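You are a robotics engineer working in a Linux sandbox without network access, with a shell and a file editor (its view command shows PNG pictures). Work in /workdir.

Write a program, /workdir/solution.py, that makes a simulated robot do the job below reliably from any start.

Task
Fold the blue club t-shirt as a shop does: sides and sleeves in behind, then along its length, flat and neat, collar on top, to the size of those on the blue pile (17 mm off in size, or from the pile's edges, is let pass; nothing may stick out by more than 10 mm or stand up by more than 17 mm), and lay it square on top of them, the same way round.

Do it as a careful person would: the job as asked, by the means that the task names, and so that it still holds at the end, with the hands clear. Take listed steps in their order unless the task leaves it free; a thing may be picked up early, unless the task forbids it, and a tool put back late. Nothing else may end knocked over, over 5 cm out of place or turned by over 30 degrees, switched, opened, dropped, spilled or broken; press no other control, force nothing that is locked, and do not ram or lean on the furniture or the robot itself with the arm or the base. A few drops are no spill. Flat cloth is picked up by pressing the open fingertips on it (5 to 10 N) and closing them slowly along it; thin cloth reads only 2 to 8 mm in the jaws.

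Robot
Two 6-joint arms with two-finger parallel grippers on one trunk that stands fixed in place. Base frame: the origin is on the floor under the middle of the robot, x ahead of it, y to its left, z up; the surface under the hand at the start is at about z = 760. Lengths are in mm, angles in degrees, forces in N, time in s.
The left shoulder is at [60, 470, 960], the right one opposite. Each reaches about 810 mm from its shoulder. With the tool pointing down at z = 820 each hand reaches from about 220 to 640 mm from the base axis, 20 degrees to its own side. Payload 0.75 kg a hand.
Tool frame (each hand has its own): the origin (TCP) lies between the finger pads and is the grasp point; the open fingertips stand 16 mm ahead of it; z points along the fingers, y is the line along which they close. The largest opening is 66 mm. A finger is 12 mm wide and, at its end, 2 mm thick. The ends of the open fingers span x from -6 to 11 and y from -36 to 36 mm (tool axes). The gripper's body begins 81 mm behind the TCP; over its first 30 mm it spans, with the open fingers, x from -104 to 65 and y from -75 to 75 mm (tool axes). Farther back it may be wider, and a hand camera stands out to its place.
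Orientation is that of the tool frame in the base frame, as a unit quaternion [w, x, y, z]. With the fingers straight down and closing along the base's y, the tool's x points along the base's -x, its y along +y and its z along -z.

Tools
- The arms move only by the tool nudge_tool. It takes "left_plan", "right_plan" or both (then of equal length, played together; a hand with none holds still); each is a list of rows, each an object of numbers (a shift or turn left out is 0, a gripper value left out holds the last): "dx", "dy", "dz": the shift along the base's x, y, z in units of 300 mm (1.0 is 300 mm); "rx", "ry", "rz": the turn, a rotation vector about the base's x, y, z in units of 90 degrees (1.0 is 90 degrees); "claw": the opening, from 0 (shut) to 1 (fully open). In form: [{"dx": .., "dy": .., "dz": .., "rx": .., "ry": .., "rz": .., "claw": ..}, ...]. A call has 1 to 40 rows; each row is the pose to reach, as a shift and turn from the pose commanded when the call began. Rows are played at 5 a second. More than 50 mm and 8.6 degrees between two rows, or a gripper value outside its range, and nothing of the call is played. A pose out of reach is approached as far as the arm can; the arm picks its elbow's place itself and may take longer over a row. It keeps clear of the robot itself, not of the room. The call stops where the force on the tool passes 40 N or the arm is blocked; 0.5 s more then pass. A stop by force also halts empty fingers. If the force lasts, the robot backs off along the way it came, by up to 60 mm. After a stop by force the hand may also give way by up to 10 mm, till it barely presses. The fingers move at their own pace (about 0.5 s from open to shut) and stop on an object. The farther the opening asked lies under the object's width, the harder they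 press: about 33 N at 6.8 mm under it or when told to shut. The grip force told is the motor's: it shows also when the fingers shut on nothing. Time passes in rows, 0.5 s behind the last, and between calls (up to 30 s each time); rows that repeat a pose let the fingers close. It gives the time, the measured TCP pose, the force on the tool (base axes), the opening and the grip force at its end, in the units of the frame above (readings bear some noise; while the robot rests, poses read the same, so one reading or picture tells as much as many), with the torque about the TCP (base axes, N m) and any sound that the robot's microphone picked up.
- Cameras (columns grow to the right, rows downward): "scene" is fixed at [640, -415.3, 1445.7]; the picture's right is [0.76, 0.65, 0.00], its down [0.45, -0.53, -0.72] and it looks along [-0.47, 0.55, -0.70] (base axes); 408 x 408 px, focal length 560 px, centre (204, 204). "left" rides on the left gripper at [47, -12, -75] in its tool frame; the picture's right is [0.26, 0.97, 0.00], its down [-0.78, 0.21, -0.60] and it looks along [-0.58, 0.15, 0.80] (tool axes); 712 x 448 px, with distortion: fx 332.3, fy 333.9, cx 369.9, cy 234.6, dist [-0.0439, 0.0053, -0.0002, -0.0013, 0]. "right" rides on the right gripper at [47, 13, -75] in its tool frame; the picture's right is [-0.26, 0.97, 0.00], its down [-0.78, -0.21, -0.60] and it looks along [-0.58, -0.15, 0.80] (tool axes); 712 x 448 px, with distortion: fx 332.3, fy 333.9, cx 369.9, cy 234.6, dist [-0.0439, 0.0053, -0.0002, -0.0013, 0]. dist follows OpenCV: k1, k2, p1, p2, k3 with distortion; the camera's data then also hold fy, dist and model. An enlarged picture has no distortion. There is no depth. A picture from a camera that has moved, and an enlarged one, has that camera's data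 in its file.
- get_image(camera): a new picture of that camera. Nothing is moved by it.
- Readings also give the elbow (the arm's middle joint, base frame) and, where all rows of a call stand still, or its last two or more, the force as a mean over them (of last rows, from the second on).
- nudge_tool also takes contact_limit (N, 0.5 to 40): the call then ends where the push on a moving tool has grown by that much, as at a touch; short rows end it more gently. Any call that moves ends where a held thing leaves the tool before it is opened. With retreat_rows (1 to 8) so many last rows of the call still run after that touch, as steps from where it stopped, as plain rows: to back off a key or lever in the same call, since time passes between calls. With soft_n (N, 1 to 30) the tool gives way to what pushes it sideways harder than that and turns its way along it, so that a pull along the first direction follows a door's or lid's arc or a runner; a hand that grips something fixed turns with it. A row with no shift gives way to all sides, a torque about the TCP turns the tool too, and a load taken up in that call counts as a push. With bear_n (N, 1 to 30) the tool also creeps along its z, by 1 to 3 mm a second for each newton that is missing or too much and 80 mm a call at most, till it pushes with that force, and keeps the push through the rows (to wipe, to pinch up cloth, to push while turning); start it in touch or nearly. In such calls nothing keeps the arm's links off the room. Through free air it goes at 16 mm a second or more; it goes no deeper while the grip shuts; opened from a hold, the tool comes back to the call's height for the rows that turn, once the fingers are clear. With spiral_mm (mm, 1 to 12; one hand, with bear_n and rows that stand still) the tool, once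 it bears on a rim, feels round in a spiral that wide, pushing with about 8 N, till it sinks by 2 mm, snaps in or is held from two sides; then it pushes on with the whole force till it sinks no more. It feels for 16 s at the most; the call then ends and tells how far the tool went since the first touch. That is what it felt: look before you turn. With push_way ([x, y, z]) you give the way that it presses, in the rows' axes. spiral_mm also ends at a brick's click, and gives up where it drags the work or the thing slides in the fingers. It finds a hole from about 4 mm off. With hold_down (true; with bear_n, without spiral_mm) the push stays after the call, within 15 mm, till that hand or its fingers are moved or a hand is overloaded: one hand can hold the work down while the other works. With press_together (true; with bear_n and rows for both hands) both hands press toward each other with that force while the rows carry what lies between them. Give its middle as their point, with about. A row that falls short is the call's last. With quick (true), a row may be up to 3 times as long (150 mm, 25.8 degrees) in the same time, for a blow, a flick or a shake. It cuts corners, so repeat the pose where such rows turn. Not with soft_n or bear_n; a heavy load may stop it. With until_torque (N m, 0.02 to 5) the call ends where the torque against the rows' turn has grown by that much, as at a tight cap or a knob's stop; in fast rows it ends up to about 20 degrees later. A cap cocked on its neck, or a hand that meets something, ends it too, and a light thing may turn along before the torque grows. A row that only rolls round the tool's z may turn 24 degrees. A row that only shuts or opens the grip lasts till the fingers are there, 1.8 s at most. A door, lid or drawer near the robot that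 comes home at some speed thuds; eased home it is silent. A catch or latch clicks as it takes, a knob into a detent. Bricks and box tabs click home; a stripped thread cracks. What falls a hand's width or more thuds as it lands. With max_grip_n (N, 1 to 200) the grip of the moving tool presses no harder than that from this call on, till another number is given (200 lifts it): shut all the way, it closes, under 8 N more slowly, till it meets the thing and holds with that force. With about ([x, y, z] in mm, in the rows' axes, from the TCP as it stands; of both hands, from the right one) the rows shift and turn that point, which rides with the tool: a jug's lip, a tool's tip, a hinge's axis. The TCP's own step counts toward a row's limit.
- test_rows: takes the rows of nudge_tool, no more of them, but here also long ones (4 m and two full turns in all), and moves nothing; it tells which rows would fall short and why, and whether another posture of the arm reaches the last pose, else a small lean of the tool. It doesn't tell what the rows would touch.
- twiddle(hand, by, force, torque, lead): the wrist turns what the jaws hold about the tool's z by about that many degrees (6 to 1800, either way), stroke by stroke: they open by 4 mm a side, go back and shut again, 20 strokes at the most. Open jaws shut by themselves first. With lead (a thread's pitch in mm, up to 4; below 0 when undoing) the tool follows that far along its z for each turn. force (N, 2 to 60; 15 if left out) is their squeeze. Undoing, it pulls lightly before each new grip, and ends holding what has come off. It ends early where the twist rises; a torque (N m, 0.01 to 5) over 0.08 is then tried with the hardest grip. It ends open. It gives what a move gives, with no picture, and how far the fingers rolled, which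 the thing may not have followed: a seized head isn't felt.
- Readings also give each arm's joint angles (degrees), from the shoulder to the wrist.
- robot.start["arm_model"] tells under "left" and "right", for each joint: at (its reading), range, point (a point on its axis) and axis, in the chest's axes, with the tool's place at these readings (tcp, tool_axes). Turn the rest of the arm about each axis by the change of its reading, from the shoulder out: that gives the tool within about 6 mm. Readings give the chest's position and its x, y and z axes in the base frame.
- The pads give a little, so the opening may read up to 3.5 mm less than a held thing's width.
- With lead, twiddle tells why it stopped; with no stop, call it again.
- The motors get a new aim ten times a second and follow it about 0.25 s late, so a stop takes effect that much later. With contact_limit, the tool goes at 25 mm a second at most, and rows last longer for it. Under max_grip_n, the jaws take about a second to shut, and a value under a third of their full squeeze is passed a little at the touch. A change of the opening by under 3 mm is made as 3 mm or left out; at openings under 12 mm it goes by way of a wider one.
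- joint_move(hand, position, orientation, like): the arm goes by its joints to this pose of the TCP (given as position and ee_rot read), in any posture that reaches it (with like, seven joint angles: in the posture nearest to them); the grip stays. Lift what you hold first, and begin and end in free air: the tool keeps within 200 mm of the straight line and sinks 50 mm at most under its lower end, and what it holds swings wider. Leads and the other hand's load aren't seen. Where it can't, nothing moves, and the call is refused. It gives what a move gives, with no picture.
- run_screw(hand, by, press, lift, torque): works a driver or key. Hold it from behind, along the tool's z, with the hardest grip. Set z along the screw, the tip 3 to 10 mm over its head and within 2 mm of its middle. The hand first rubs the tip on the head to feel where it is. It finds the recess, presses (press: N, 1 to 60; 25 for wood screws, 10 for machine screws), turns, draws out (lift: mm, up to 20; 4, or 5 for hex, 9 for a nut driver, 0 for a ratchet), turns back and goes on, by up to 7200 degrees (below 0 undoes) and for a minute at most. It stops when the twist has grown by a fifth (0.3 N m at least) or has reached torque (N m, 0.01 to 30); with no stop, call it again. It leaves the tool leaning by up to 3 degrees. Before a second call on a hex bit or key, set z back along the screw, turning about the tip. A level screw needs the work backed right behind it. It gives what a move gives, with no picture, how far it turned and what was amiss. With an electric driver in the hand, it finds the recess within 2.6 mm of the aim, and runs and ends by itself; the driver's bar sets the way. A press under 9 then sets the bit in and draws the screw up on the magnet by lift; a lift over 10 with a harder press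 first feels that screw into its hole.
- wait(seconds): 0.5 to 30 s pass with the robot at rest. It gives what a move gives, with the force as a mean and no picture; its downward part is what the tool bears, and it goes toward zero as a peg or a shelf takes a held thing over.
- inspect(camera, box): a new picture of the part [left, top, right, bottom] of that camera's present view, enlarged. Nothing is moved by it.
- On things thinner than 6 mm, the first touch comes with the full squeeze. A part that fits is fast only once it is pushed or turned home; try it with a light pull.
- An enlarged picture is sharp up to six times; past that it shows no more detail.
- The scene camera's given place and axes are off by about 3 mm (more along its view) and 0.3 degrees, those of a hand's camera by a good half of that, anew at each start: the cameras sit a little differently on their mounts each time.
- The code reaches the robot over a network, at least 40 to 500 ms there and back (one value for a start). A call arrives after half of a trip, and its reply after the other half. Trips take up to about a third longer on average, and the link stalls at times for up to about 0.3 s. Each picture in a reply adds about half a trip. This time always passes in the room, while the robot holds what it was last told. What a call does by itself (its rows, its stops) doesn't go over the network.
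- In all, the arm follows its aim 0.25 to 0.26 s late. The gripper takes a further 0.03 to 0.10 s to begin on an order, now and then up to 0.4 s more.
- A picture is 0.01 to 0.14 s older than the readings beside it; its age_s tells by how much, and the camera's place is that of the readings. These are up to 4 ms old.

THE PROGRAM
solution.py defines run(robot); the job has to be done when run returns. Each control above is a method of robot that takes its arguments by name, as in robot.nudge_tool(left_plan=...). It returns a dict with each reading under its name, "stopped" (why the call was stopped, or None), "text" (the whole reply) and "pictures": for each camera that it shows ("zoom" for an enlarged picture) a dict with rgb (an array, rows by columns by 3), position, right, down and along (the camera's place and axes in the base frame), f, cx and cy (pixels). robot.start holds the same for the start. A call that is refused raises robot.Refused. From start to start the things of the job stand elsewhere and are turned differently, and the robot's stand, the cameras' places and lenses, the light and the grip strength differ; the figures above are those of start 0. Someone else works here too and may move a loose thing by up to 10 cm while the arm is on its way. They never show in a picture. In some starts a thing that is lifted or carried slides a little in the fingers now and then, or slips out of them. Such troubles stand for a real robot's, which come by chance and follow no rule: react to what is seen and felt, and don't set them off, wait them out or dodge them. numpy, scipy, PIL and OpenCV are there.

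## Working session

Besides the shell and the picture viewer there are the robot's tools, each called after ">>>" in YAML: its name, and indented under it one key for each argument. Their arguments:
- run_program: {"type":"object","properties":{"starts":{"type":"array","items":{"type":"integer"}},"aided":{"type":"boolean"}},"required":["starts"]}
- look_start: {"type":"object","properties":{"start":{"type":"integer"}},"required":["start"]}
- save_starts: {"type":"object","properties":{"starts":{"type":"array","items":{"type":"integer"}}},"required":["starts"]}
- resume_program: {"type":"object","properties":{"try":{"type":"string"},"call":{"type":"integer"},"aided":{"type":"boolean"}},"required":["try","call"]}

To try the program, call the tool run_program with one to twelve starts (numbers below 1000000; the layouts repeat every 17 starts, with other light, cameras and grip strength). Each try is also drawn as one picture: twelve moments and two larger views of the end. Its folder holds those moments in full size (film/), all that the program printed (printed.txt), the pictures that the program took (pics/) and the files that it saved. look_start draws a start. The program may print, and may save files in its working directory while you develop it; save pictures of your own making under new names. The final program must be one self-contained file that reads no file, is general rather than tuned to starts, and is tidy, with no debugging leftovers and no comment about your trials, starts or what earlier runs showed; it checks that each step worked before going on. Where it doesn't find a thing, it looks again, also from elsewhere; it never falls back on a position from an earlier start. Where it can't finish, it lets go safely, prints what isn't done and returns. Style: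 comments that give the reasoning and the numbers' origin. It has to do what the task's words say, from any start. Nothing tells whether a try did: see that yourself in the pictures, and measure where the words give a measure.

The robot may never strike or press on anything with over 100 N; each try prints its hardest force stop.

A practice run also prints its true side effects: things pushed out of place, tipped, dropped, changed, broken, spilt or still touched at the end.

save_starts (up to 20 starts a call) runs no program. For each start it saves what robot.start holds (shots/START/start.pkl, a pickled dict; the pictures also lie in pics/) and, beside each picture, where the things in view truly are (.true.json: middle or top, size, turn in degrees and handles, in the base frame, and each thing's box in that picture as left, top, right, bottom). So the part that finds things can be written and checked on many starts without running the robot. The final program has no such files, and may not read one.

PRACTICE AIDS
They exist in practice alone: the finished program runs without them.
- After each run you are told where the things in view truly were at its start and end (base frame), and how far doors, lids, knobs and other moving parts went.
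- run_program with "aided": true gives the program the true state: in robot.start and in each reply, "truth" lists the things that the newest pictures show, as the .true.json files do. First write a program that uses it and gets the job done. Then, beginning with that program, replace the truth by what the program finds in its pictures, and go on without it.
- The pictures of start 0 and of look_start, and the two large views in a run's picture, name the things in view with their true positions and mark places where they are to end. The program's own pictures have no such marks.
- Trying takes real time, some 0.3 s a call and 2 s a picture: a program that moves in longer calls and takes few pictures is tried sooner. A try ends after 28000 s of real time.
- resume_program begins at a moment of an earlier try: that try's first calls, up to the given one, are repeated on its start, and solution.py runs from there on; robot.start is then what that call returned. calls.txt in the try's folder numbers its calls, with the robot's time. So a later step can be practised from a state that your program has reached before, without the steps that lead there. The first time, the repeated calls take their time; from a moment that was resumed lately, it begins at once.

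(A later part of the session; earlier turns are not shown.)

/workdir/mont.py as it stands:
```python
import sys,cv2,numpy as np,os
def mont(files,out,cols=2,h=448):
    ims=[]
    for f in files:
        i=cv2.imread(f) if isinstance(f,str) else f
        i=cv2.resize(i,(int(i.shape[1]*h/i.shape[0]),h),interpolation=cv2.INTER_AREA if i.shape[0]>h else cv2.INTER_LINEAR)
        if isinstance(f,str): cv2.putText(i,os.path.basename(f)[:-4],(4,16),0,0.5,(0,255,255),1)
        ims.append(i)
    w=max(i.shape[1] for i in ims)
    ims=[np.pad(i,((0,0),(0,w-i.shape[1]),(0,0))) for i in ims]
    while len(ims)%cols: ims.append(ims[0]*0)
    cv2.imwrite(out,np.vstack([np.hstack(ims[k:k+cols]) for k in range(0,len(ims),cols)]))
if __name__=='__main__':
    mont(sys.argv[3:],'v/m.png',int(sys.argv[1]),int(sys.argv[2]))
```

View /workdir/v/m.png

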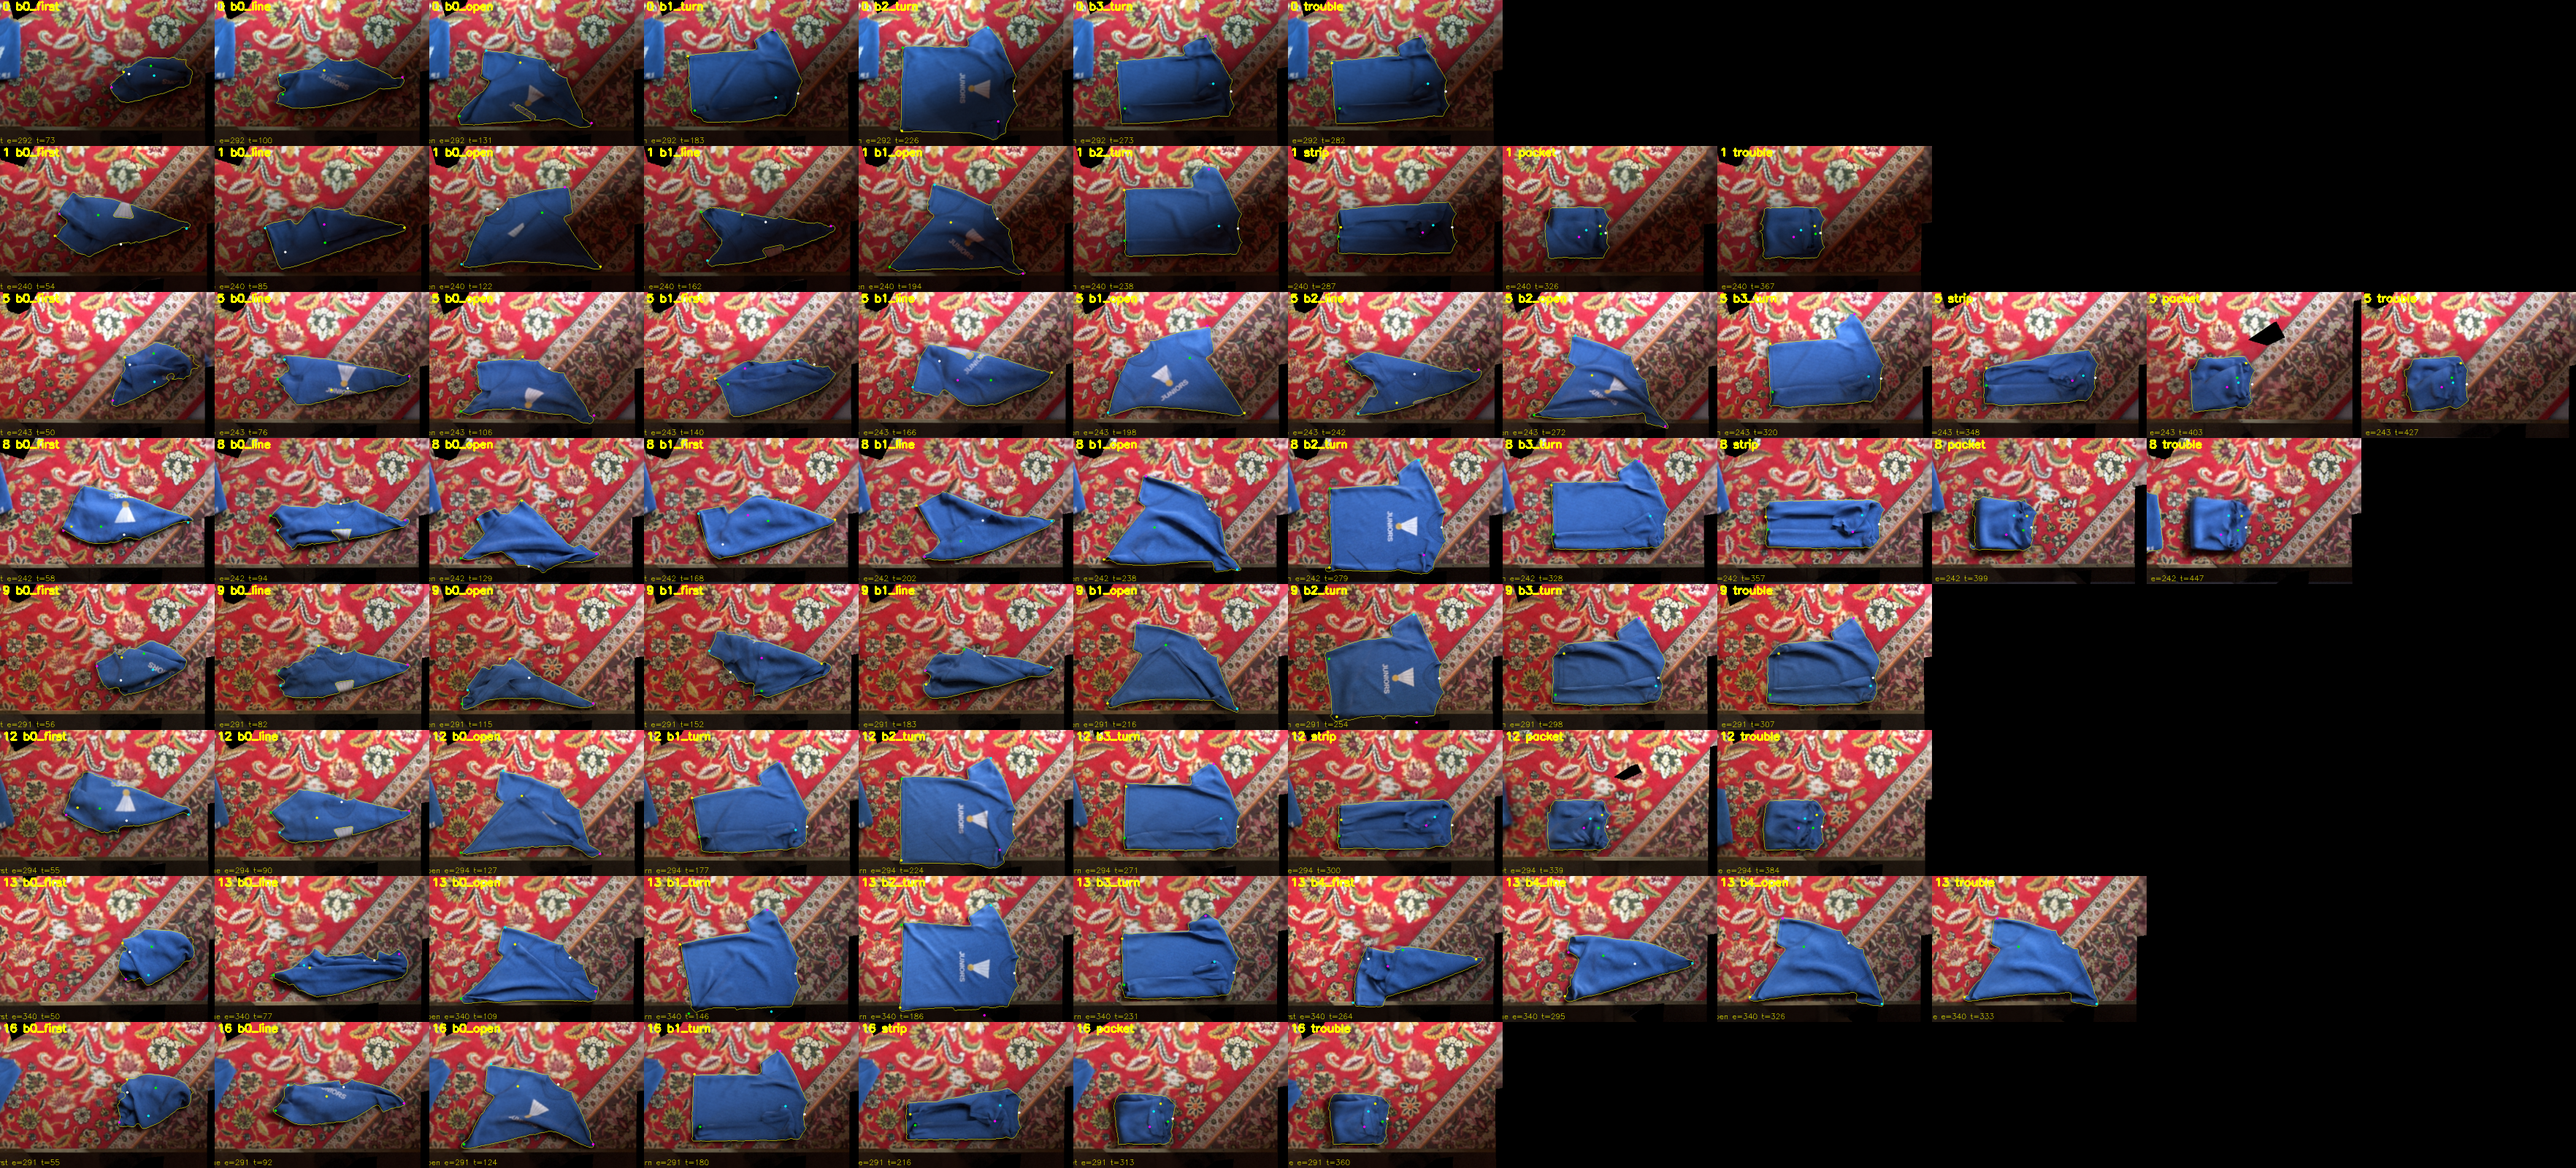

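```bash
cd /workdir && for s in 1 5 8 12 16; do echo == $s; sed -n '/^state packet/,$p' runs/031_start$s/log.txt | cut -c1-250; done
```

```text
== 1
state packet after call 136
DBG packet [387.8 -81.7] -90 width [187.  184.  187.  191.5 190.  187. ] fold [-110.  -115.  -119.5 -118.5 -106.5] collar [114.5 119.  112.  111.  112.5 112.5 112.5 109.5 107.5 112.  116.5 122.  112. ]
   #137 t=332.6 real=3 n=16  l:[426.6, 325.8, 1139.3] w=65.9 F=[-7.2, 1.8, -6.0] 
   #139 t=337.0 real=2 n=14  l:[417.0, 350.4, 1138.8] w=65.9 F=[-10.0, 2.5, -7.1] 
DBG pile score 0.75
DBG pile [442.6 362.   29.7] [(array([445., 362.]), 29.0, 0, 791.0), (array([451., 366.]), 26.0, 0, 770.0)]
   #141 t=343.2 real=3 n=16  l:[568.0, 439.4, 799.6] w=65.9 F=[1.7, -0.7, 3.1] 
   #142 t=344.3 real=1 n=2  l:[564.9, 439.7, 782.4] w=65.9 F=[-14.3, -0.9, 11.7] 
   #143 t=347.1 real=3 n=11  l:[504.8, 386.1, 777.7] w=65.9 F=[11.1, 1.3, -0.8] 
   #144 t=348.8 real=2 n=5  l:[531.8, 384.1, 894.8] w=65.9 F=[-0.1, -1.3, -5.2] 
DBG pushed 180.0 60.0 -10.799999999999999 [387.9 337.3  18.9]
   #145 t=351.1 real=1 n=8  l:[387.2, 309.3, 1138.0] w=65.9 F=[-7.1, 3.2, -4.9] 
   #147 t=355.0 real=3 n=12  l:[360.5, 331.8, 1139.3] w=65.9 F=[-8.6, 3.8, -6.3] 
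DBG pile score 0.82
DBG pile [382.5 332.3  22.4] [(array([383., 332.]), 22.0, 0, 791.0), (array([392., 340.]), 20.0, 0, 770.0)]
   #149 t=360.2 real=4 n=11  l:[322.5, 454.7, 801.3] w=65.9 F=[1.5, 0.0, 2.9] 
   #150 t=361.5 real=1 n=2  l:[330.9, 455.9, 786.8] w=64.3 F=[0.0, 1.6, 8.9] stops so far: 1, the hardest at 44 N | stopped in row 2 (left hand): the force on the tool passed its limit at 44 N (the readings are from after the stop); the commanded pos
TROUBLE a move has failed: stopped in row 2 (left hand): the force on the tool passed its limit at 44 N (the readings are from after the stop); the commanded pose is now the measured one
   #151 t=362.6 real=1 n=1  l:[333.2, 456.6, 786.4] w=40.5 F=[0.1, -0.7, 2.2] r:[349.8, -408.6, 1217.6] w=40.2 F=[1.3, 0.6, 0.4] stops so far: 1, the hardest at 44 N
   #152 t=363.9 real=1 n=3  l:[335.3, 455.6, 871.6] w=40.5 F=[-0.5, -0.2, -4.8] r:[348.8, -390.2, 1306.4] w=40.2 F=[-4.9, -2.8, -8.9] stops so far: 1, the hardest at 44 N
   #153 t=366.6 real=2 n=10  l:[331.0, 190.5, 1189.0] w=63.5 F=[-6.0, 7.3, -8.6] r:[347.7, -417.6, 1211.4] w=65.9 F=[7.8, 3.2, 7.2] stops so far: 1, the hardest at 44 N
trouble truth [[384.0, -169.0, 774.0], [413.0, -166.0, 770.0], [372.0, -88.0, 784.0], [398.0, -115.0, 764.0], [387.0, -187.0, 762.0]] top 801.0 open 0.29
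== 5
state packet after call 174
DBG packet [373.5 -78.9] -84 width [181.5 192.5 194.  191.  188.  191. ] fold [-113.  -111.5 -107.  -107.  -107. ] collar [106.5 107.5 107.  106.5 107.5 110.  112.5 116.5 122.  129.  131.5 122.  117. ]
   #175 t=409.4 real=4 n=15  l:[472.0, 406.9, 1137.5] w=64.5 F=[-9.2, 2.2, -7.4] 
   #177 t=413.4 real=3 n=13  l:[445.8, 460.2, 1139.3] w=64.5 F=[-9.6, 0.2, -6.7] 
DBG pile score 0.61
DBG pile [489.8 452.1   4.4] [(array([492., 453.]), 4.0, 0, 791.0), (array([504., 459.]), 1.0, 0, 770.0)]
   #179 t=418.3 real=3 n=11  l:[470.6, 581.5, 797.2] w=64.5 F=[1.6, 0.1, 3.2] 
   #180 t=419.8 real=1 n=2  l:[470.3, 581.8, 778.7] w=62.9 F=[-18.7, -5.4, 26.0] 
   #181 t=421.7 real=1 n=11  l:[472.9, 576.6, 777.2] w=65.9 F=[-1.1, 0.5, 2.7] stops so far: 1, the hardest at 40 N | stopped in row 7 (left hand): the force on the tool passed its limit at 40 N (the readings are from after the stop); the commanded p
TROUBLE a move has failed: stopped in row 7 (left hand): the force on the tool passed its limit at 40 N (the readings are from after the stop); the commanded pose is now the measured one
   #182 t=422.6 real=1 n=1  l:[473.6, 577.1, 777.0] w=39.7 F=[1.6, 1.8, -0.3] r:[355.2, -434.6, 1234.4] w=39.7 F=[-4.0, 0.0, -5.1] stops so far: 1, the hardest at 40 N
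   #183 t=424.0 real=1 n=4  l:[476.9, 579.4, 864.7] w=39.7 F=[-0.4, -0.4, -4.6] r:[351.9, -426.7, 1321.4] w=39.7 F=[-6.8, -3.9, -13.0] right hand out of reach, approached as far as the arm can: row 4 (row 4: joint 5 at its end (1 is at the shoulder);
   #184 t=427.3 real=3 n=13  l:[338.6, 193.7, 1196.8] w=65.9 F=[-7.8, 8.9, -9.7] r:[353.1, -444.9, 1216.6] w=65.6 F=[7.0, 3.2, 7.9] stops so far: 1, the hardest at 40 N
trouble truth [[394.0, -141.0, 790.0], [449.0, -174.0, 784.0], [360.0, -104.0, 783.0], [377.0, -146.0, 766.0], [370.0, -196.0, 763.0]] top 806.0 open 0.28
== 8
state packet after call 149
DBG packet [389.6 -70.3] -94 width [199.  191.5 187.  185.  183.  187.5] fold [-103.  -106.5 -106.  -118.  -115.5] collar [108.5 111.  111.5 108.  109.  109.5 110.  110.  110.5 114.  117.  123.  115. ]
   #150 t=406.3 real=4 n=12  l:[444.7, 216.5, 1126.7] w=66.0 F=[-9.7, 7.1, -6.7] 
   #152 t=410.7 real=2 n=12  l:[467.6, 303.7, 1129.7] w=66.0 F=[-11.4, 4.0, -8.2] 
DBG pile score 0.75
DBG pile [515.  262.6  17.7] [(array([517., 263.]), 17.0, 0, 791.0), (array([527., 274.]), 14.0, 0, 770.0)]
   #154 t=417.2 real=5 n=15  l:[654.7, 313.2, 792.0] w=66.0 F=[-14.5, 3.7, 2.3] 
   #155 t=418.5 real=1 n=2  l:[653.4, 307.7, 782.6] w=66.0 F=[-7.0, 3.0, 2.8] 
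   #156 t=421.2 real=5 n=9  l:[579.9, 276.5, 776.9] w=65.8 F=[16.2, -4.5, -2.9] 
   #157 t=423.3 real=3 n=6  l:[523.4, 250.9, 781.4] w=66.0 F=[12.9, -5.3, -3.0] 
   #158 t=425.0 real=2 n=4  l:[557.9, 254.3, 890.8] w=66.0 F=[-0.8, -1.1, -4.7] 
DBG pushed 180.0 110.0 -13.2 [407.1 241.4   4.5]
   #159 t=427.5 real=2 n=8  l:[385.3, 213.2, 1136.1] w=66.0 F=[-10.7, 8.5, -8.4] 
   #161 t=431.7 real=3 n=11  l:[375.4, 251.8, 1136.5] w=66.0 F=[9.0, -7.5, 5.9] 
DBG pile score 0.8
DBG pile [393.  235.8   7.4] [(array([393., 236.]), 7.0, 0, 791.0), (array([406., 246.]), 4.0, 0, 770.0)]
   #163 t=437.6 real=4 n=10  l:[367.8, 370.7, 801.3] w=66.0 F=[1.9, -0.3, 3.3] 
   #164 t=438.9 real=1 n=2  l:[372.0, 370.5, 782.4] w=63.4 F=[-20.3, 7.9, 29.0] 
   #165 t=440.9 real=2 n=9  l:[381.1, 356.2, 778.6] w=65.5 F=[0.7, -0.9, 4.0] stops so far: 1, the hardest at 41 N | stopped in row 5 (left hand): the force on the tool passed its limit at 41 N (the readings are from after the stop); the commanded po
TROUBLE a move has failed: stopped in row 5 (left hand): the force on the tool passed its limit at 41 N (the readings are from after the stop); the commanded pose is now the measured one
   #166 t=442.1 real=1 n=1  l:[381.4, 357.0, 778.4] w=39.8 F=[1.1, 0.1, -1.4] r:[350.4, -433.3, 1224.4] w=39.6 F=[3.0, 0.0, 4.3] stops so far: 1, the hardest at 41 N
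   #167 t=443.9 real=2 n=4  l:[380.9, 358.0, 866.1] w=39.8 F=[-1.0, 0.5, -4.6] r:[352.0, -429.5, 1313.8] w=39.6 F=[-4.7, -2.8, -10.2] stops so far: 1, the hardest at 41 N
   #168 t=446.7 real=3 n=9  l:[328.9, 189.8, 1191.9] w=65.8 F=[-6.7, 8.2, -9.4] r:[351.5, -431.9, 1214.1] w=65.5 F=[0.9, 2.2, 2.1] stops so far: 1, the hardest at 41 N
trouble truth [[369.0, -144.0, 773.0], [422.0, -158.0, 779.0], [353.0, -81.0, 781.0], [423.0, -110.0, 766.0], [380.0, -174.0, 762.0]] top 811.0 open 0.26
== 12
state packet after call 126
DBG packet [411.5 -80.1] -90 width [182.5 183.5 182.5 184.  184.  182.5] fold [-106.5 -109.5 -107.5 -107.5  -97. ] collar [121.  116.5 115.  111.  105.  105.  107.5 111.  113.  120.  122.5 111.5 107. ]
   #127 t=346.4 real=2 n=12  l:[418.2, 219.8, 1130.0] w=64.3 F=[-9.1, 7.5, -8.1] 
   #129 t=351.1 real=2 n=13  l:[440.6, 304.9, 1134.6] w=64.3 F=[-9.6, 4.4, -7.9] 
DBG pile score 0.66
DBG pile [484.4 256.9  18.8] [(array([488., 257.]), 18.0, 0, 791.0), (array([497., 267.]), 16.0, 0, 770.0)]
   #131 t=357.9 real=4 n=16  l:[624.3, 316.1, 790.4] w=64.3 F=[-11.2, 4.7, 2.6] 
   #132 t=359.2 real=1 n=2  l:[624.8, 310.5, 780.2] w=63.8 F=[-15.9, 6.3, 4.3] 
   #133 t=362.1 real=4 n=9  l:[561.1, 268.8, 776.4] w=64.6 F=[14.8, -4.0, -0.9] 
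   #134 t=364.2 real=2 n=6  l:[586.8, 270.2, 876.6] w=64.3 F=[0.4, -0.7, -5.9] 
DBG pushed 180.0 50.0 -12.0 [435.7 245.8   6.8]
   #135 t=366.9 real=2 n=8  l:[388.8, 216.6, 1138.7] w=64.3 F=[1.3, 1.7, -4.1] 
   #137 t=371.4 real=3 n=11  l:[400.6, 282.1, 1144.4] w=64.3 F=[-11.0, 4.7, -7.4] 
DBG pile score 0.69
DBG pile [429.  242.1  10.9] [(array([431., 242.]), 10.0, 0, 791.0), (array([443., 253.]), 8.0, 0, 770.0)]
   #139 t=377.0 real=3 n=10  l:[397.2, 375.8, 798.4] w=64.3 F=[2.1, -1.6, 3.7] 
   #140 t=378.6 real=1 n=2  l:[400.2, 376.5, 782.4] w=64.1 F=[0.0, -0.2, 6.7] stops so far: 1, the hardest at 41 N | stopped in row 2 (left hand): the force on the tool passed its limit at 41 N (the readings are from after the stop); the commanded po
TROUBLE a move has failed: stopped in row 2 (left hand): the force on the tool passed its limit at 41 N (the readings are from after the stop); the commanded pose is now the measured one
   #141 t=380.0 real=1 n=1  l:[402.5, 376.9, 782.1] w=39.6 F=[1.9, -0.1, -0.3] r:[402.4, -439.7, 1227.6] w=39.8 F=[-2.6, -0.9, -4.0] stops so far: 1, the hardest at 41 N
   #142 t=381.7 real=1 n=4  l:[405.2, 378.7, 870.9] w=39.6 F=[-1.1, 0.3, -5.5] r:[401.5, -434.5, 1317.1] w=39.8 F=[6.0, 0.7, 6.7] right hand out of reach, approached as far as the arm can: row 4 (row 4: joint 5 at its end (1 is at the shoulder); shor
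   #143 t=384.4 real=2 n=9  l:[382.0, 193.3, 1190.1] w=65.5 F=[-7.2, 7.8, -9.2] r:[401.3, -445.0, 1203.7] w=65.8 F=[0.7, 1.1, 4.0] stops so far: 1, the hardest at 41 N
trouble truth [[400.0, -160.0, 784.0], [448.0, -174.0, 775.0], [400.0, -107.0, 784.0], [435.0, -131.0, 764.0], [405.0, -194.0, 762.0]] top 814.0 open 0.28
== 16
state packet after call 121
DBG packet [399.7 -67. ] -92 width [187.  184.  189.  185.5 182.  179.5] fold [ -97.5 -103.  -106.5 -109.5 -109. ] collar [106.  104.5 102.5 106.  108.  109.5 106.  107.  110.  111.  112.5 116.  111.5]
   #122 t=321.0 real=5 n=10  l:[424.7, 195.1, 1121.2] w=64.8 F=[-4.5, 2.0, -0.1] 
   #124 t=325.4 real=2 n=11  l:[474.3, 302.8, 1132.9] w=64.8 F=[-13.1, 4.7, -8.8] 
DBG pile score 0.78
DBG pile [528.4 240.4 -26.2] [(array([532., 238.]), -26.0, 0, 791.0), (array([541., 242.]), -29.0, 0, 770.0)]
   #126 t=331.9 real=2 n=11  l:[658.1, 187.6, 792.2] w=64.8 F=[-9.9, 4.2, 2.9] 
   #127 t=333.2 real=1 n=2  l:[659.3, 186.8, 781.2] w=64.8 F=[-15.5, 8.2, 3.2] 
   #128 t=336.0 real=4 n=9  l:[583.4, 197.5, 787.8] w=64.8 F=[-15.7, 7.8, 2.3] 
   #129 t=337.8 real=1 n=4  l:[603.9, 181.8, 892.8] w=64.8 F=[1.8, -0.3, -4.5] 
DBG pushed 180.0 50.0 -12.0 [486.1 267.1 -38.2]
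   #130 t=340.4 real=2 n=8  l:[422.0, 228.4, 1136.2] w=64.8 F=[1.7, -0.1, -4.9] 
   #132 t=345.1 real=2 n=11  l:[440.6, 312.4, 1138.1] w=64.8 F=[14.0, -7.1, 7.9] 
DBG pile score 0.8
DBG pile [471.2 270.  -36.2] [(array([471., 270.]), -36.0, 0, 791.0), (array([484., 268.]), -38.0, 0, 770.0)]
   #134 t=350.5 real=2 n=10  l:[339.5, 366.8, 804.8] w=64.8 F=[1.5, -2.5, 3.5] 
   #135 t=352.0 real=1 n=2  l:[346.6, 364.1, 778.0] w=64.8 F=[-7.2, 1.9, 5.2] 
   #136 t=353.8 real=1 n=5  l:[349.6, 362.9, 778.1] w=64.4 F=[-4.2, 0.2, 9.1] stops so far: 1, the hardest at 50 N | stopped in row 4 (left hand): the force on the tool passed its limit at 50 N (the readings are from after the stop); the commanded po
TROUBLE a move has failed: stopped in row 4 (left hand): the force on the tool passed its limit at 50 N (the readings are from after the stop); the commanded pose is now the measured one
   #137 t=355.1 real=1 n=1  l:[349.8, 362.4, 778.4] w=39.6 F=[3.5, -2.6, -0.6] r:[398.5, -436.9, 1226.0] w=40.0 F=[-3.8, -0.1, -3.1] stops so far: 1, the hardest at 50 N
   #138 t=356.9 real=1 n=4  l:[349.5, 361.4, 846.6] w=39.6 F=[-0.8, -0.4, -6.4] r:[403.3, -434.0, 1286.8] w=40.0 F=[-8.7, -3.2, -14.5] right hand out of reach, approached as far as the arm can: row 3 (row 3: joint 5 at its end (1 is at the shoulder);
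   #139 t=359.9 real=2 n=10  l:[374.6, 197.9, 1177.6] w=66.0 F=[-8.3, 6.1, -8.7] r:[389.9, -439.0, 1210.4] w=66.0 F=[8.6, 2.8, 8.1] stops so far: 1, the hardest at 50 N
trouble truth [[392.0, -156.0, 774.0], [457.0, -129.0, 774.0], [372.0, -89.0, 773.0], [429.0, -103.0, 764.0], [402.0, -174.0, 764.0]] top 806.0 open 0.27
```

```bash
cd /workdir && cat crop.py; python3 crop.py strip 031 0 260 -450 50 1.3 3 1 5 8 12 16; cp v/m.png v/a.png; python3 crop.py packet 031 0 270 -240 80 1.6 5 1 5 8 12 16; cp v/m.png v/b.png; for s in 1 5 8 12 16; do echo == $s; sed -n '/^DBG far/,/^state packet/p' runs/031_start$s/log.txt | grep -v '^   #' | cut -c1-250; done
```

```text
# crop.py NAME RUN x0 x1 y0 y1 scale starts... : fine top views, brightened
exec(open('off.py').read())
def fine(V,x0,x1,y0,y1,k=2.0,h=10):
    X,Y=np.meshgrid(np.arange(x1,x0,-1/k),np.arange(y1,y0,-1/k),indexing='ij'); P=np.dstack([X,Y,X*0+TABLE_Z+h]).astype(np.float32)
    tot=0; W=0
    for v in V:
        uv=np.ascontiguousarray(v.project(P),np.float32); c=cv2.remap(v.rgb,uv,None,cv2.INTER_CUBIC); s=cv2.remap(v.clear*255,uv,None,cv2.INTER_LINEAR)>250
        w=s/np.linalg.norm(P-v.place,axis=2)**40*1e100; tot=tot+c*w[...,None]; W=W+w
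    im=tot/(W[...,None]+1e-300); b=im[...,2]>1.5*im[...,0]
    g=190/np.percentile(im[...,2][b],90) if b.sum()>100 else 1
    return np.ascontiguousarray(np.clip(im*g,0,255).astype(np.uint8)[...,::-1])
if __name__=='__main__':
    name,run=sys.argv[1:3]; dx0,dx1,y0,y1,k,cols=map(float,sys.argv[3:9]); ims=[]
    for s in sys.argv[9:]:
        fs=sorted(glob.glob(f'runs/{run}_start{s}/{name}.views'))
        if not fs: continue
        V,T,e=load(fs[-1]); x1=e['edge']+dx1; im=fine(V,e['edge']+dx0,x1,y0,y1,k)
        if T:
          for j,p in enumerate(corners(T)): cv2.circle(im,(int((y1-p[1])*k),int((x1-p[0])*k)),4,[(0,255,0),(0,255,255),(255,0,255),(255,255,0),(255,255,255)][j],-1)
        cv2.putText(im,f'{s} {os.path.basename(fs[-1])[:-6]}',(4,18),0,0.6,(0,255,255),2); ims.append(im)
    mont(ims,'v/m.png',int(cols),ims[0].shape[0])
== 1
DBG far hold [ 14.9 287.1] [150.3 231.4] fold [ 90.  107.4]
DBG lowered {'left': (array([ 0.2,  2.8, -0.5]), 2.2, -84, 8), 'right': (array([0.5, 1. , 6.7]), 2.6, 91, 0)}
strip truth [[373.0, 8.0, 769.0], [408.0, -1.0, 777.0], [389.0, -305.0, 793.0], [415.0, -344.0, 766.0], [408.0, -414.0, 762.0]] top 802.0 open 0.52
state strip after call 117
DBG strip [392.   -1.1] 272 widths [166.5 173.5 176.5 183.  179.5 189.  187. ] hem [-13.  -12.   -6.   -8.  -11.5] collar [415.5 423.5 422.5 417.  414.5 414.  414.5 418.  428.  422.  415. ]
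DBG pinch {'left': (array([ 2. , -3.2,  5.4]), 3.4, -178, 24), 'right': (array([ 0.5, -0.4,  3.7]), 2.2, 2, 12)}
DBG hem hold [3.7 4.4] [-66.1  69.5] laid [383.1 230.9] 272.20615565874135 top 419.3709677419355
DBG slid [ 4.5 -9. ] 2.1897526
DBG lowered {'left': (array([ 3.8,  5.2, 12.6]), 3.2, 163, 40), 'right': (array([-5.7, -3.6, -3.5]), 2.1, 2, 0)}
packet truth [[384.0, -169.0, 774.0], [413.0, -166.0, 770.0], [372.0, -88.0, 784.0], [398.0, -115.0, 764.0], [387.0, -187.0, 762.0]] top 801.0 open 0.29
state packet after call 136
== 5
DBG far hold [ 17.9 310.1] [135.7 247.4] fold [ 93.4 118.9]
DBG lowered {'left': (array([-1.5,  2.1,  1.6]), 4.3, -88, 8), 'right': (array([1.3, 1.6, 3.4]), 2.2, 92, 0)}
strip truth [[366.0, -8.0, 767.0], [431.0, -7.0, 776.0], [384.0, -326.0, 782.0], [402.0, -366.0, 766.0], [395.0, -411.0, 762.0]] top 800.0 open 0.47
state strip after call 144
DBG strip [358.4   1.5] 277 widths [133.5 153.5 164.5 171.  183.5 183.  178.5] hem [-3.  -5.5 -1.5  1.5  8.5] collar [392.  402.  409.  409.5 412.5 414.5 419.5 427.5 424.5 418.5 410.5]
DBG pinch {'left': (array([ 2. , -0.5, 15.2]), 0.0, -173, 24), 'right': (array([-1.3, -1.6,  6.9]), 6.2, 7, 0)}
DBG strip [364.9   1.4] 276 widths [139.5 164.5 171.5 175.5 186.5 185.  180.5] hem [-4.  -3.5 -2.   2.5 13. ] collar [391.5 401.5 407.5 409.  412.  413.5 418.  424.5 424.  416.  408. ]
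DBG pinch {'left': (array([0.1, 1.5, 6. ]), 2.2, -174, 20), 'right': (array([ 4., -1.,  4.]), 3.8, 6, 0)}
DBG hem hold [ 6.5 20. ] [-56.6  57.5] laid [342.1 221.1] 275.9191844303497 top 412.4516129032258
DBG slid [6. 0.] 2.812616
DBG lowered {'left': (array([ 1.8, 11. , 11.4]), 2.2, 161, 44), 'right': (array([-5.4, -0.1,  1.3]), 3.8, 6, 0)}
packet truth [[394.0, -141.0, 790.0], [449.0, -174.0, 784.0], [360.0, -104.0, 783.0], [377.0, -146.0, 766.0], [370.0, -196.0, 763.0]] top 806.0 open 0.28
state packet after call 174
== 8
DBG far hold [  8.8 299.9] [147.5 234.8] fold [ 84.5 110.7]
DBG lowered {'left': (array([-0.1,  1.8,  1.4]), 2.2, -85, 0), 'right': (array([-0.9,  1.2,  5.5]), 2.2, 90, 0)}
strip truth [[372.0, 7.0, 768.0], [419.0, 15.0, 772.0], [363.0, -307.0, 796.0], [425.0, -342.0, 774.0], [392.0, -405.0, 762.0]] top 800.0 open 0.49
state strip after call 131
DBG strip [390.5  12.1] 270 widths [167.5 173.5 176.5 178.  178.  179.5 179. ] hem [-6.5 -0.5  1.  -3.5 -3.5] collar [403.  414.5 420.5 419.  417.5 420.  422.  426.5 432.  430.5 421.5]
DBG pinch {'left': (array([ 3. , -3.6,  5.8]), 2.5, -180, 20), 'right': (array([ 5.7, -0.6,  3. ]), 3.6, 0, 12)}
DBG hem hold [12.1 17.6] [-66.5  77.7] laid [389.5 233.6] 270.251552949719 top 421.61290322580646
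DBG slid [-10.5  -6. ] 2.8327825
DBG lowered {'left': (array([ 0. ,  3.8, 11.4]), 2.4, 171, 40), 'right': (array([-3. , -2. , -3.6]), 3.4, 0, 0)}
packet truth [[369.0, -144.0, 773.0], [422.0, -158.0, 779.0], [353.0, -81.0, 781.0], [423.0, -110.0, 766.0], [380.0, -174.0, 762.0]] top 811.0 open 0.26
state packet after call 149
== 12
DBG far hold [ 16.5 311.6] [148.9 232.9] fold [ 88.7 121. ]
DBG lowered {'left': (array([ 1.8,  2.2, -1.8]), 2.6, -83, 8), 'right': (array([1.5, 0.9, 3.4]), 2.9, 88, 0)}
strip truth [[371.0, 4.0, 777.0], [431.0, -3.0, 770.0], [410.0, -318.0, 791.0], [441.0, -350.0, 766.0], [411.0, -414.0, 762.0]] top 801.0 open 0.5
state strip after call 108
DBG strip [405.1   5.7] 272 widths [163.  166.  173.5 178.  181.  178.  174. ] hem [-7. -3. -1.  0.  1.] collar [404.5 418.5 417.5 415.  415.5 417.5 419.5 426.  431.5 420.5 410.5]
DBG pinch {'left': (array([ 0.6, -4.3, 12.2]), 2.4, -178, 28), 'right': (array([ 3. , -0.3,  6.9]), 3.1, 7, 16)}
DBG hem hold [13.3 11.9] [-67.9  70.2] laid [398.5 230.3] 271.6871829946992 top 418.5806451612903
DBG slid [6. 3.] 3.508364
DBG lowered {'left': (array([ 2.4, -2.2,  2.9]), 2.4, 162, 44), 'right': (array([-2.3, -1.4,  3.3]), 2.9, 7, 0)}
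packet truth [[400.0, -160.0, 784.0], [448.0, -174.0, 775.0], [400.0, -107.0, 784.0], [435.0, -131.0, 764.0], [405.0, -194.0, 762.0]] top 814.0 open 0.28
state packet after call 126
== 16
DBG far hold [ 17.3 298.5] [146.2 243.2] fold [ 87.3 115.5]
DBG lowered {'left': (array([-4.4, -1.2,  1.7]), 4.0, -61, 8), 'right': (array([2.6, 2.3, 5.1]), 2.0, 85, 0)}
strip truth [[378.0, -15.0, 768.0], [419.0, 3.0, 783.0], [393.0, -311.0, 794.0], [452.0, -330.0, 767.0], [425.0, -400.0, 762.0]] top 798.0 open 0.46
state strip after call 78
DBG strip [387.8  15.8] 275 widths [138.  141.  147.  157.5 171.  177.  185. ] hem [-6.5 -4.  -2.   0.   4. ] collar [404.5 416.  416.  414.  412.5 414.  418.  422.5 431.5 422.  405.5]
DBG pinch {'left': (array([ 6.5, -2.6, 28.5]), 0.0, -175, 32), 'right': (array([0.7, 0.3, 7.8]), 2.4, 5, 8)}
DBG strip [387.1  15.8] 275 widths [138.  141.  147.  157.5 171.  177.5 185. ] hem [-5.  -5.5 -3.  -1.5  6. ] collar [404.5 416.  416.  414.  412.5 414.  418.  422.5 431.5 422.5 405.5]
DBG pinch {'left': (array([ 3.4, -0.7, 20.1]), 1.2, -175, 32), 'right': (array([1.8, 1.2, 6.5]), 2.0, 5, 8)}
DBG strip [386.3  15. ] 275 widths [142.5 141.  145.5 157.5 169.5 177.  184.5] hem [-6.5 -5.  -3.5 -1.   6.5] collar [404.  415.5 415.  413.5 412.  413.  417.5 422.5 431.  420.  405. ]
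DBG pinch {'left': (array([ 1.5, -0.7,  0. ]), 2.4, -175, 28), 'right': (array([ 3.6, -1.3,  3.7]), 3.2, 5, 8)}
DBG hem hold [ 4.4 20.1] [-53.4  63.2] laid [366.8 225.8] 275.26667807076586 top 416.4032258064516
DBG slid [-12.   0.] 3.7389057
DBG lowered {'left': (array([ 0.4, -1.1, -0.2]), 2.4, 167, 44), 'right': (array([-3.3, -0.9,  0.4]), 3.2, 6, 0)}
packet truth [[392.0, -156.0, 774.0], [457.0, -129.0, 774.0], [372.0, -89.0, 773.0], [429.0, -103.0, 764.0], [402.0, -174.0, 764.0]] top 806.0 open 0.27
state packet after call 121
```

View /workdir/v/a.png

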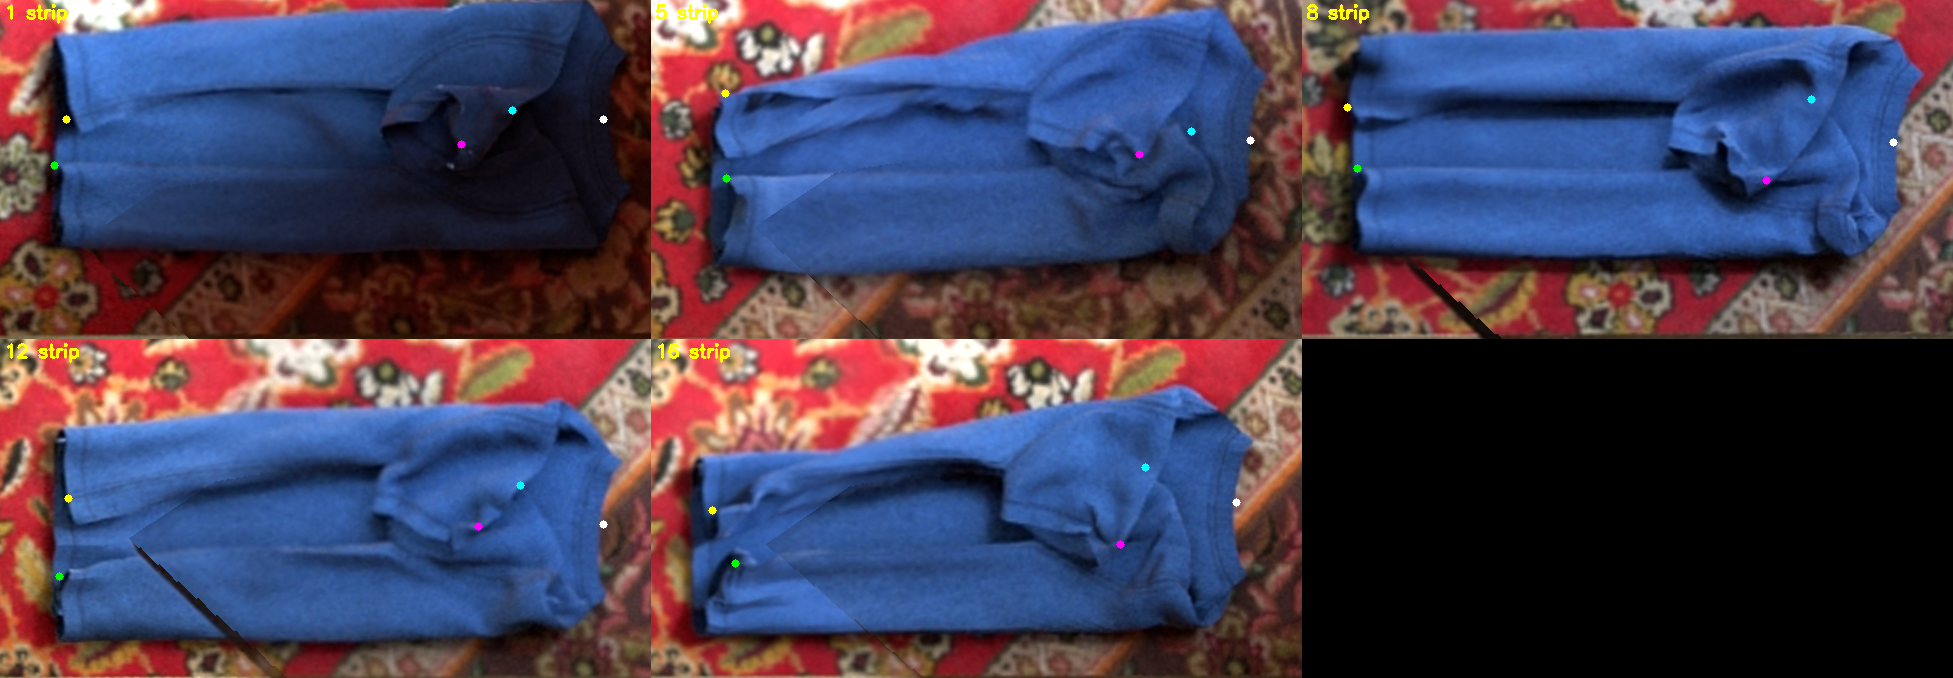

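View /workdir/v/b.png

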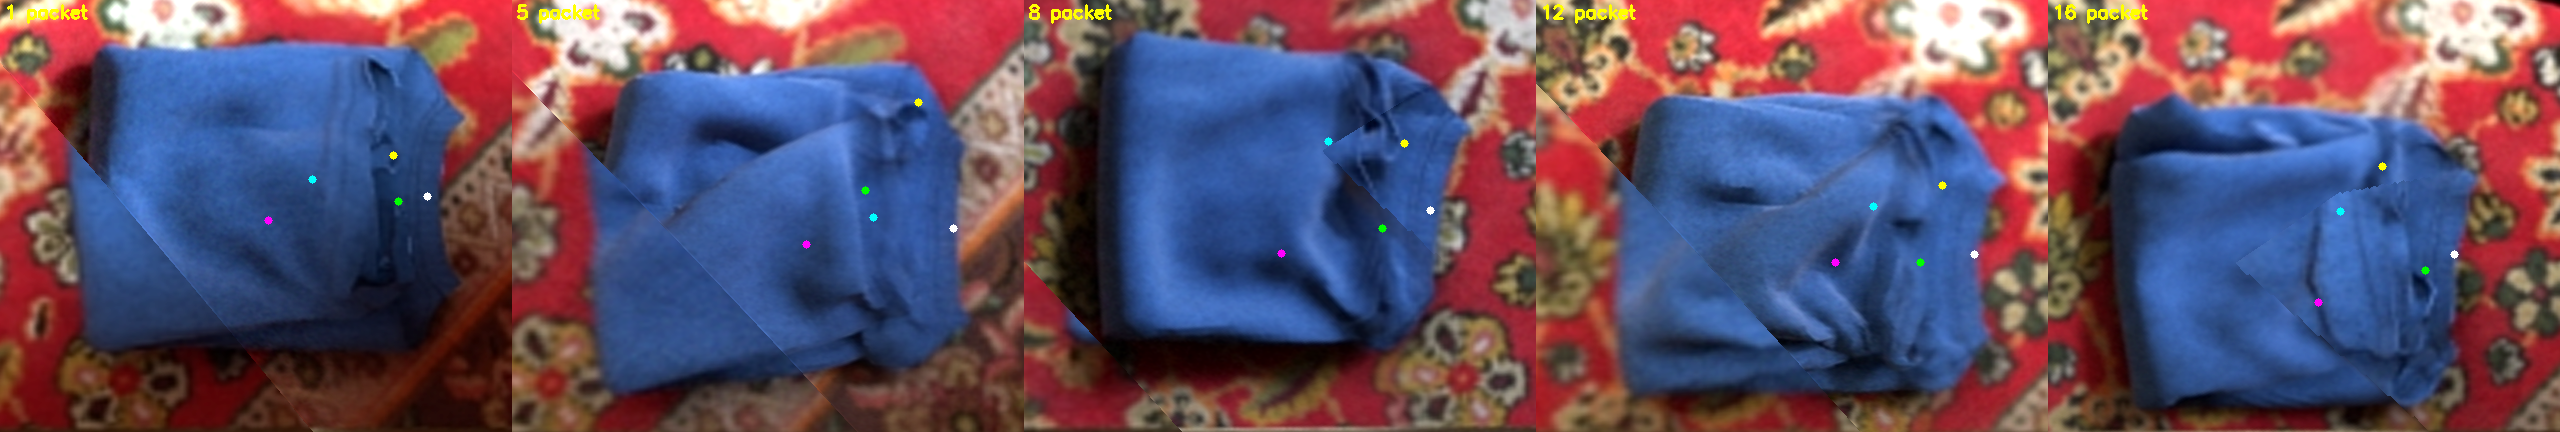

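```bash
cd /workdir && grep -H 'stacked corners\|wiped corners' runs/*/log.txt | cut -c1-220; ls runs | sed 's/_.*//' | sort -u | tr '\n' ' '; cat shots/0/pics/*scene*.true.json | head -80
```

```text
runs/030_start12/log.txt:stacked corners [[-214.0, -148.0], [-88.0, -250.0], [83.0, -84.0], [46.0, 82.0]] neck [-130.9 -212.6] top 850.0
runs/030_start12/log.txt:wiped corners [[-212.0, -138.0], [-93.0, -248.0], [135.0, -87.0], [62.0, 86.0]] neck [-134.4 -209.3] top 849.0
runs/030_start13/log.txt:stacked corners [[-100.0, -82.0], [83.0, -79.0], [50.0, 78.0], [-95.0, 83.0]] neck [-10.8 -31.2] top 860.0
runs/030_start13/log.txt:wiped corners [[44.0, -49.0], [179.0, -89.0], [194.0, 40.0], [63.0, 108.0]] neck [169.7 -43.9] top 871.0
002 003 004 005 006 007 008 009 010 011 012 013 014 015 016 017 018 019 020 021 022 023 024 025 026 027 028 029 030 031 {"time_s": 0.0, "things": [{"name": "blue club t-shirt", "centre": [469.0, 9.0, 782.0], "corners": [[367.0, -36.0, 771.0], [539.0, -99.0, 765.0], [576.0, 40.0, 775.0], [453.0, 103.0, 777.0]], "top_z": 825.0, "own_corners": [[516.0, 38.0, 763.0], [466.0, 3.0, 762.0], [429.0, 66.0, 761.0], [527.0, -99.0, 762.0]], "lies_open": 0.22, "neck": [428.0, -32.0, 762.0], "box": [231, 269, 391, 408]}, {"name": "folded club t-shirt", "centre": [572.0, 216.0, 791.0], "size": [189.0, 229.0, 21.0], "yaw": -89.0, "tilt": 0, "foot_top_z": [781.0, 802.0], "box": [356, 215, 408, 307]}, {"name": "folded club t-shirt", "centre": [582.0, 219.0, 770.0], "size": [189.0, 229.0, 21.0], "yaw": -92.0, "tilt": 0, "foot_top_z": [758.0, 782.0], "box": [358, 279, 408, 313]}]}
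```

```bash
cd /workdir && python3 crop.py b3_turn 031 -10 440 -460 80 1.1 3 0 13 9 8 12 5; cp v/m.png v/a.png; python3 crop.py b2_turn 031 -60 440 -460 80 1.1 3 0 13 9 8 12 1; cp v/m.png v/b.png; cat off.py
```

```text
# offline helpers
import pickle,sys,glob,time,os
exec(''.join(open(f).read() for f in sorted(glob.glob('src/[a-z]_*.py'))))
from mont import mont
np.set_printoptions(precision=1,suppress=True,linewidth=170)
def load(path):
    vs,truth,extra=pickle.load(open(path,'rb')); out=[]
    for d in vs: v=View.__new__(View); v.__dict__.update(d); out.append(v)
    return out,truth,extra
def firsts():
    d={}
    for f in sorted(glob.glob('runs/02[01]_start*/first.views')): d[int(f.split('start')[1].split('/')[0])]=f
    return dict(sorted(d.items()))
def show(im,box=(200,800,-600,650),marks=(),lines=(),label=''):
    im=np.ascontiguousarray(im[...,::-1]) if im.ndim==3 else cv2.cvtColor(np.uint8(im*255 if im.dtype!=np.uint8 else im),cv2.COLOR_GRAY2BGR)
    cols=[(0,255,0),(0,255,255),(255,0,255),(255,255,0),(255,255,255)]
    for k,l in enumerate(lines): cv2.polylines(im,[np.int32(np.round(to_cells(np.array(l))))],True,cols[(k+1)%5],1)
    for k,p in enumerate(marks): cv2.circle(im,tuple(np.int32(np.round(to_cells(p)))),3,cols[k%5],-1)
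    (c0,r0),(c1,r1)=np.int32(to_cells(np.array([[box[0],box[2]],[box[1],box[3]]])))
    im=np.ascontiguousarray(im[r0:r1,c0:c1][::-1,::-1]); cv2.putText(im,label,(4,14),0,0.5,(0,255,255),1); return im
class Plot:
    """points are (d, n): d up, n to the right"""
    def __init__(s,d=(-30,450),n=(-270,270),k=2):
        s.d,s.n,s.k=d,n,k; s.im=np.full((int((d[1]-d[0])*k),int((n[1]-n[0])*k),3),255,np.uint8); s.c=0
        for v in range(-600,601,20):
            cv2.line(s.im,s.p((v,n[0])),s.p((v,n[1])),(225,225,225) if v%100 else (160,160,160)); cv2.line(s.im,s.p((d[0],v)),s.p((d[1],v)),(225,225,225) if v%100 else (160,160,160))
            if v%100==0: cv2.putText(s.im,str(v),s.p((v,n[0])),0,0.4,(0,0,0)); cv2.putText(s.im,str(v),s.p((d[0]+2,v)),0,0.4,(0,0,0))
    def p(s,q): return (int((q[1]-s.n[0])*s.k),int((s.d[1]-q[0])*s.k))
    def line(s,P,col=None,w=1):
        if col is None: s.c+=1; col=[(255,0,0),(0,160,0),(0,0,255),(200,0,200),(0,160,200),(200,160,0),(90,90,90)][s.c%7]
        cv2.polylines(s.im,[np.int32([s.p(q) for q in P])],True,col,w,cv2.LINE_AA)
    def dots(s,P,col=(120,120,120)):
        for q in P: cv2.circle(s.im,s.p(q),1,col,-1)
def rim(mask): return from_cells(max(cv2.findContours(mask.astype(np.uint8),cv2.RETR_EXTERNAL,cv2.CHAIN_APPROX_NONE)[0],key=len)[:,0])
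def corners(T):
    t=[t for t in T if t['name'].startswith('blue')][0]; return np.array(t['own_corners']+[t['neck']])[:,:2]
```

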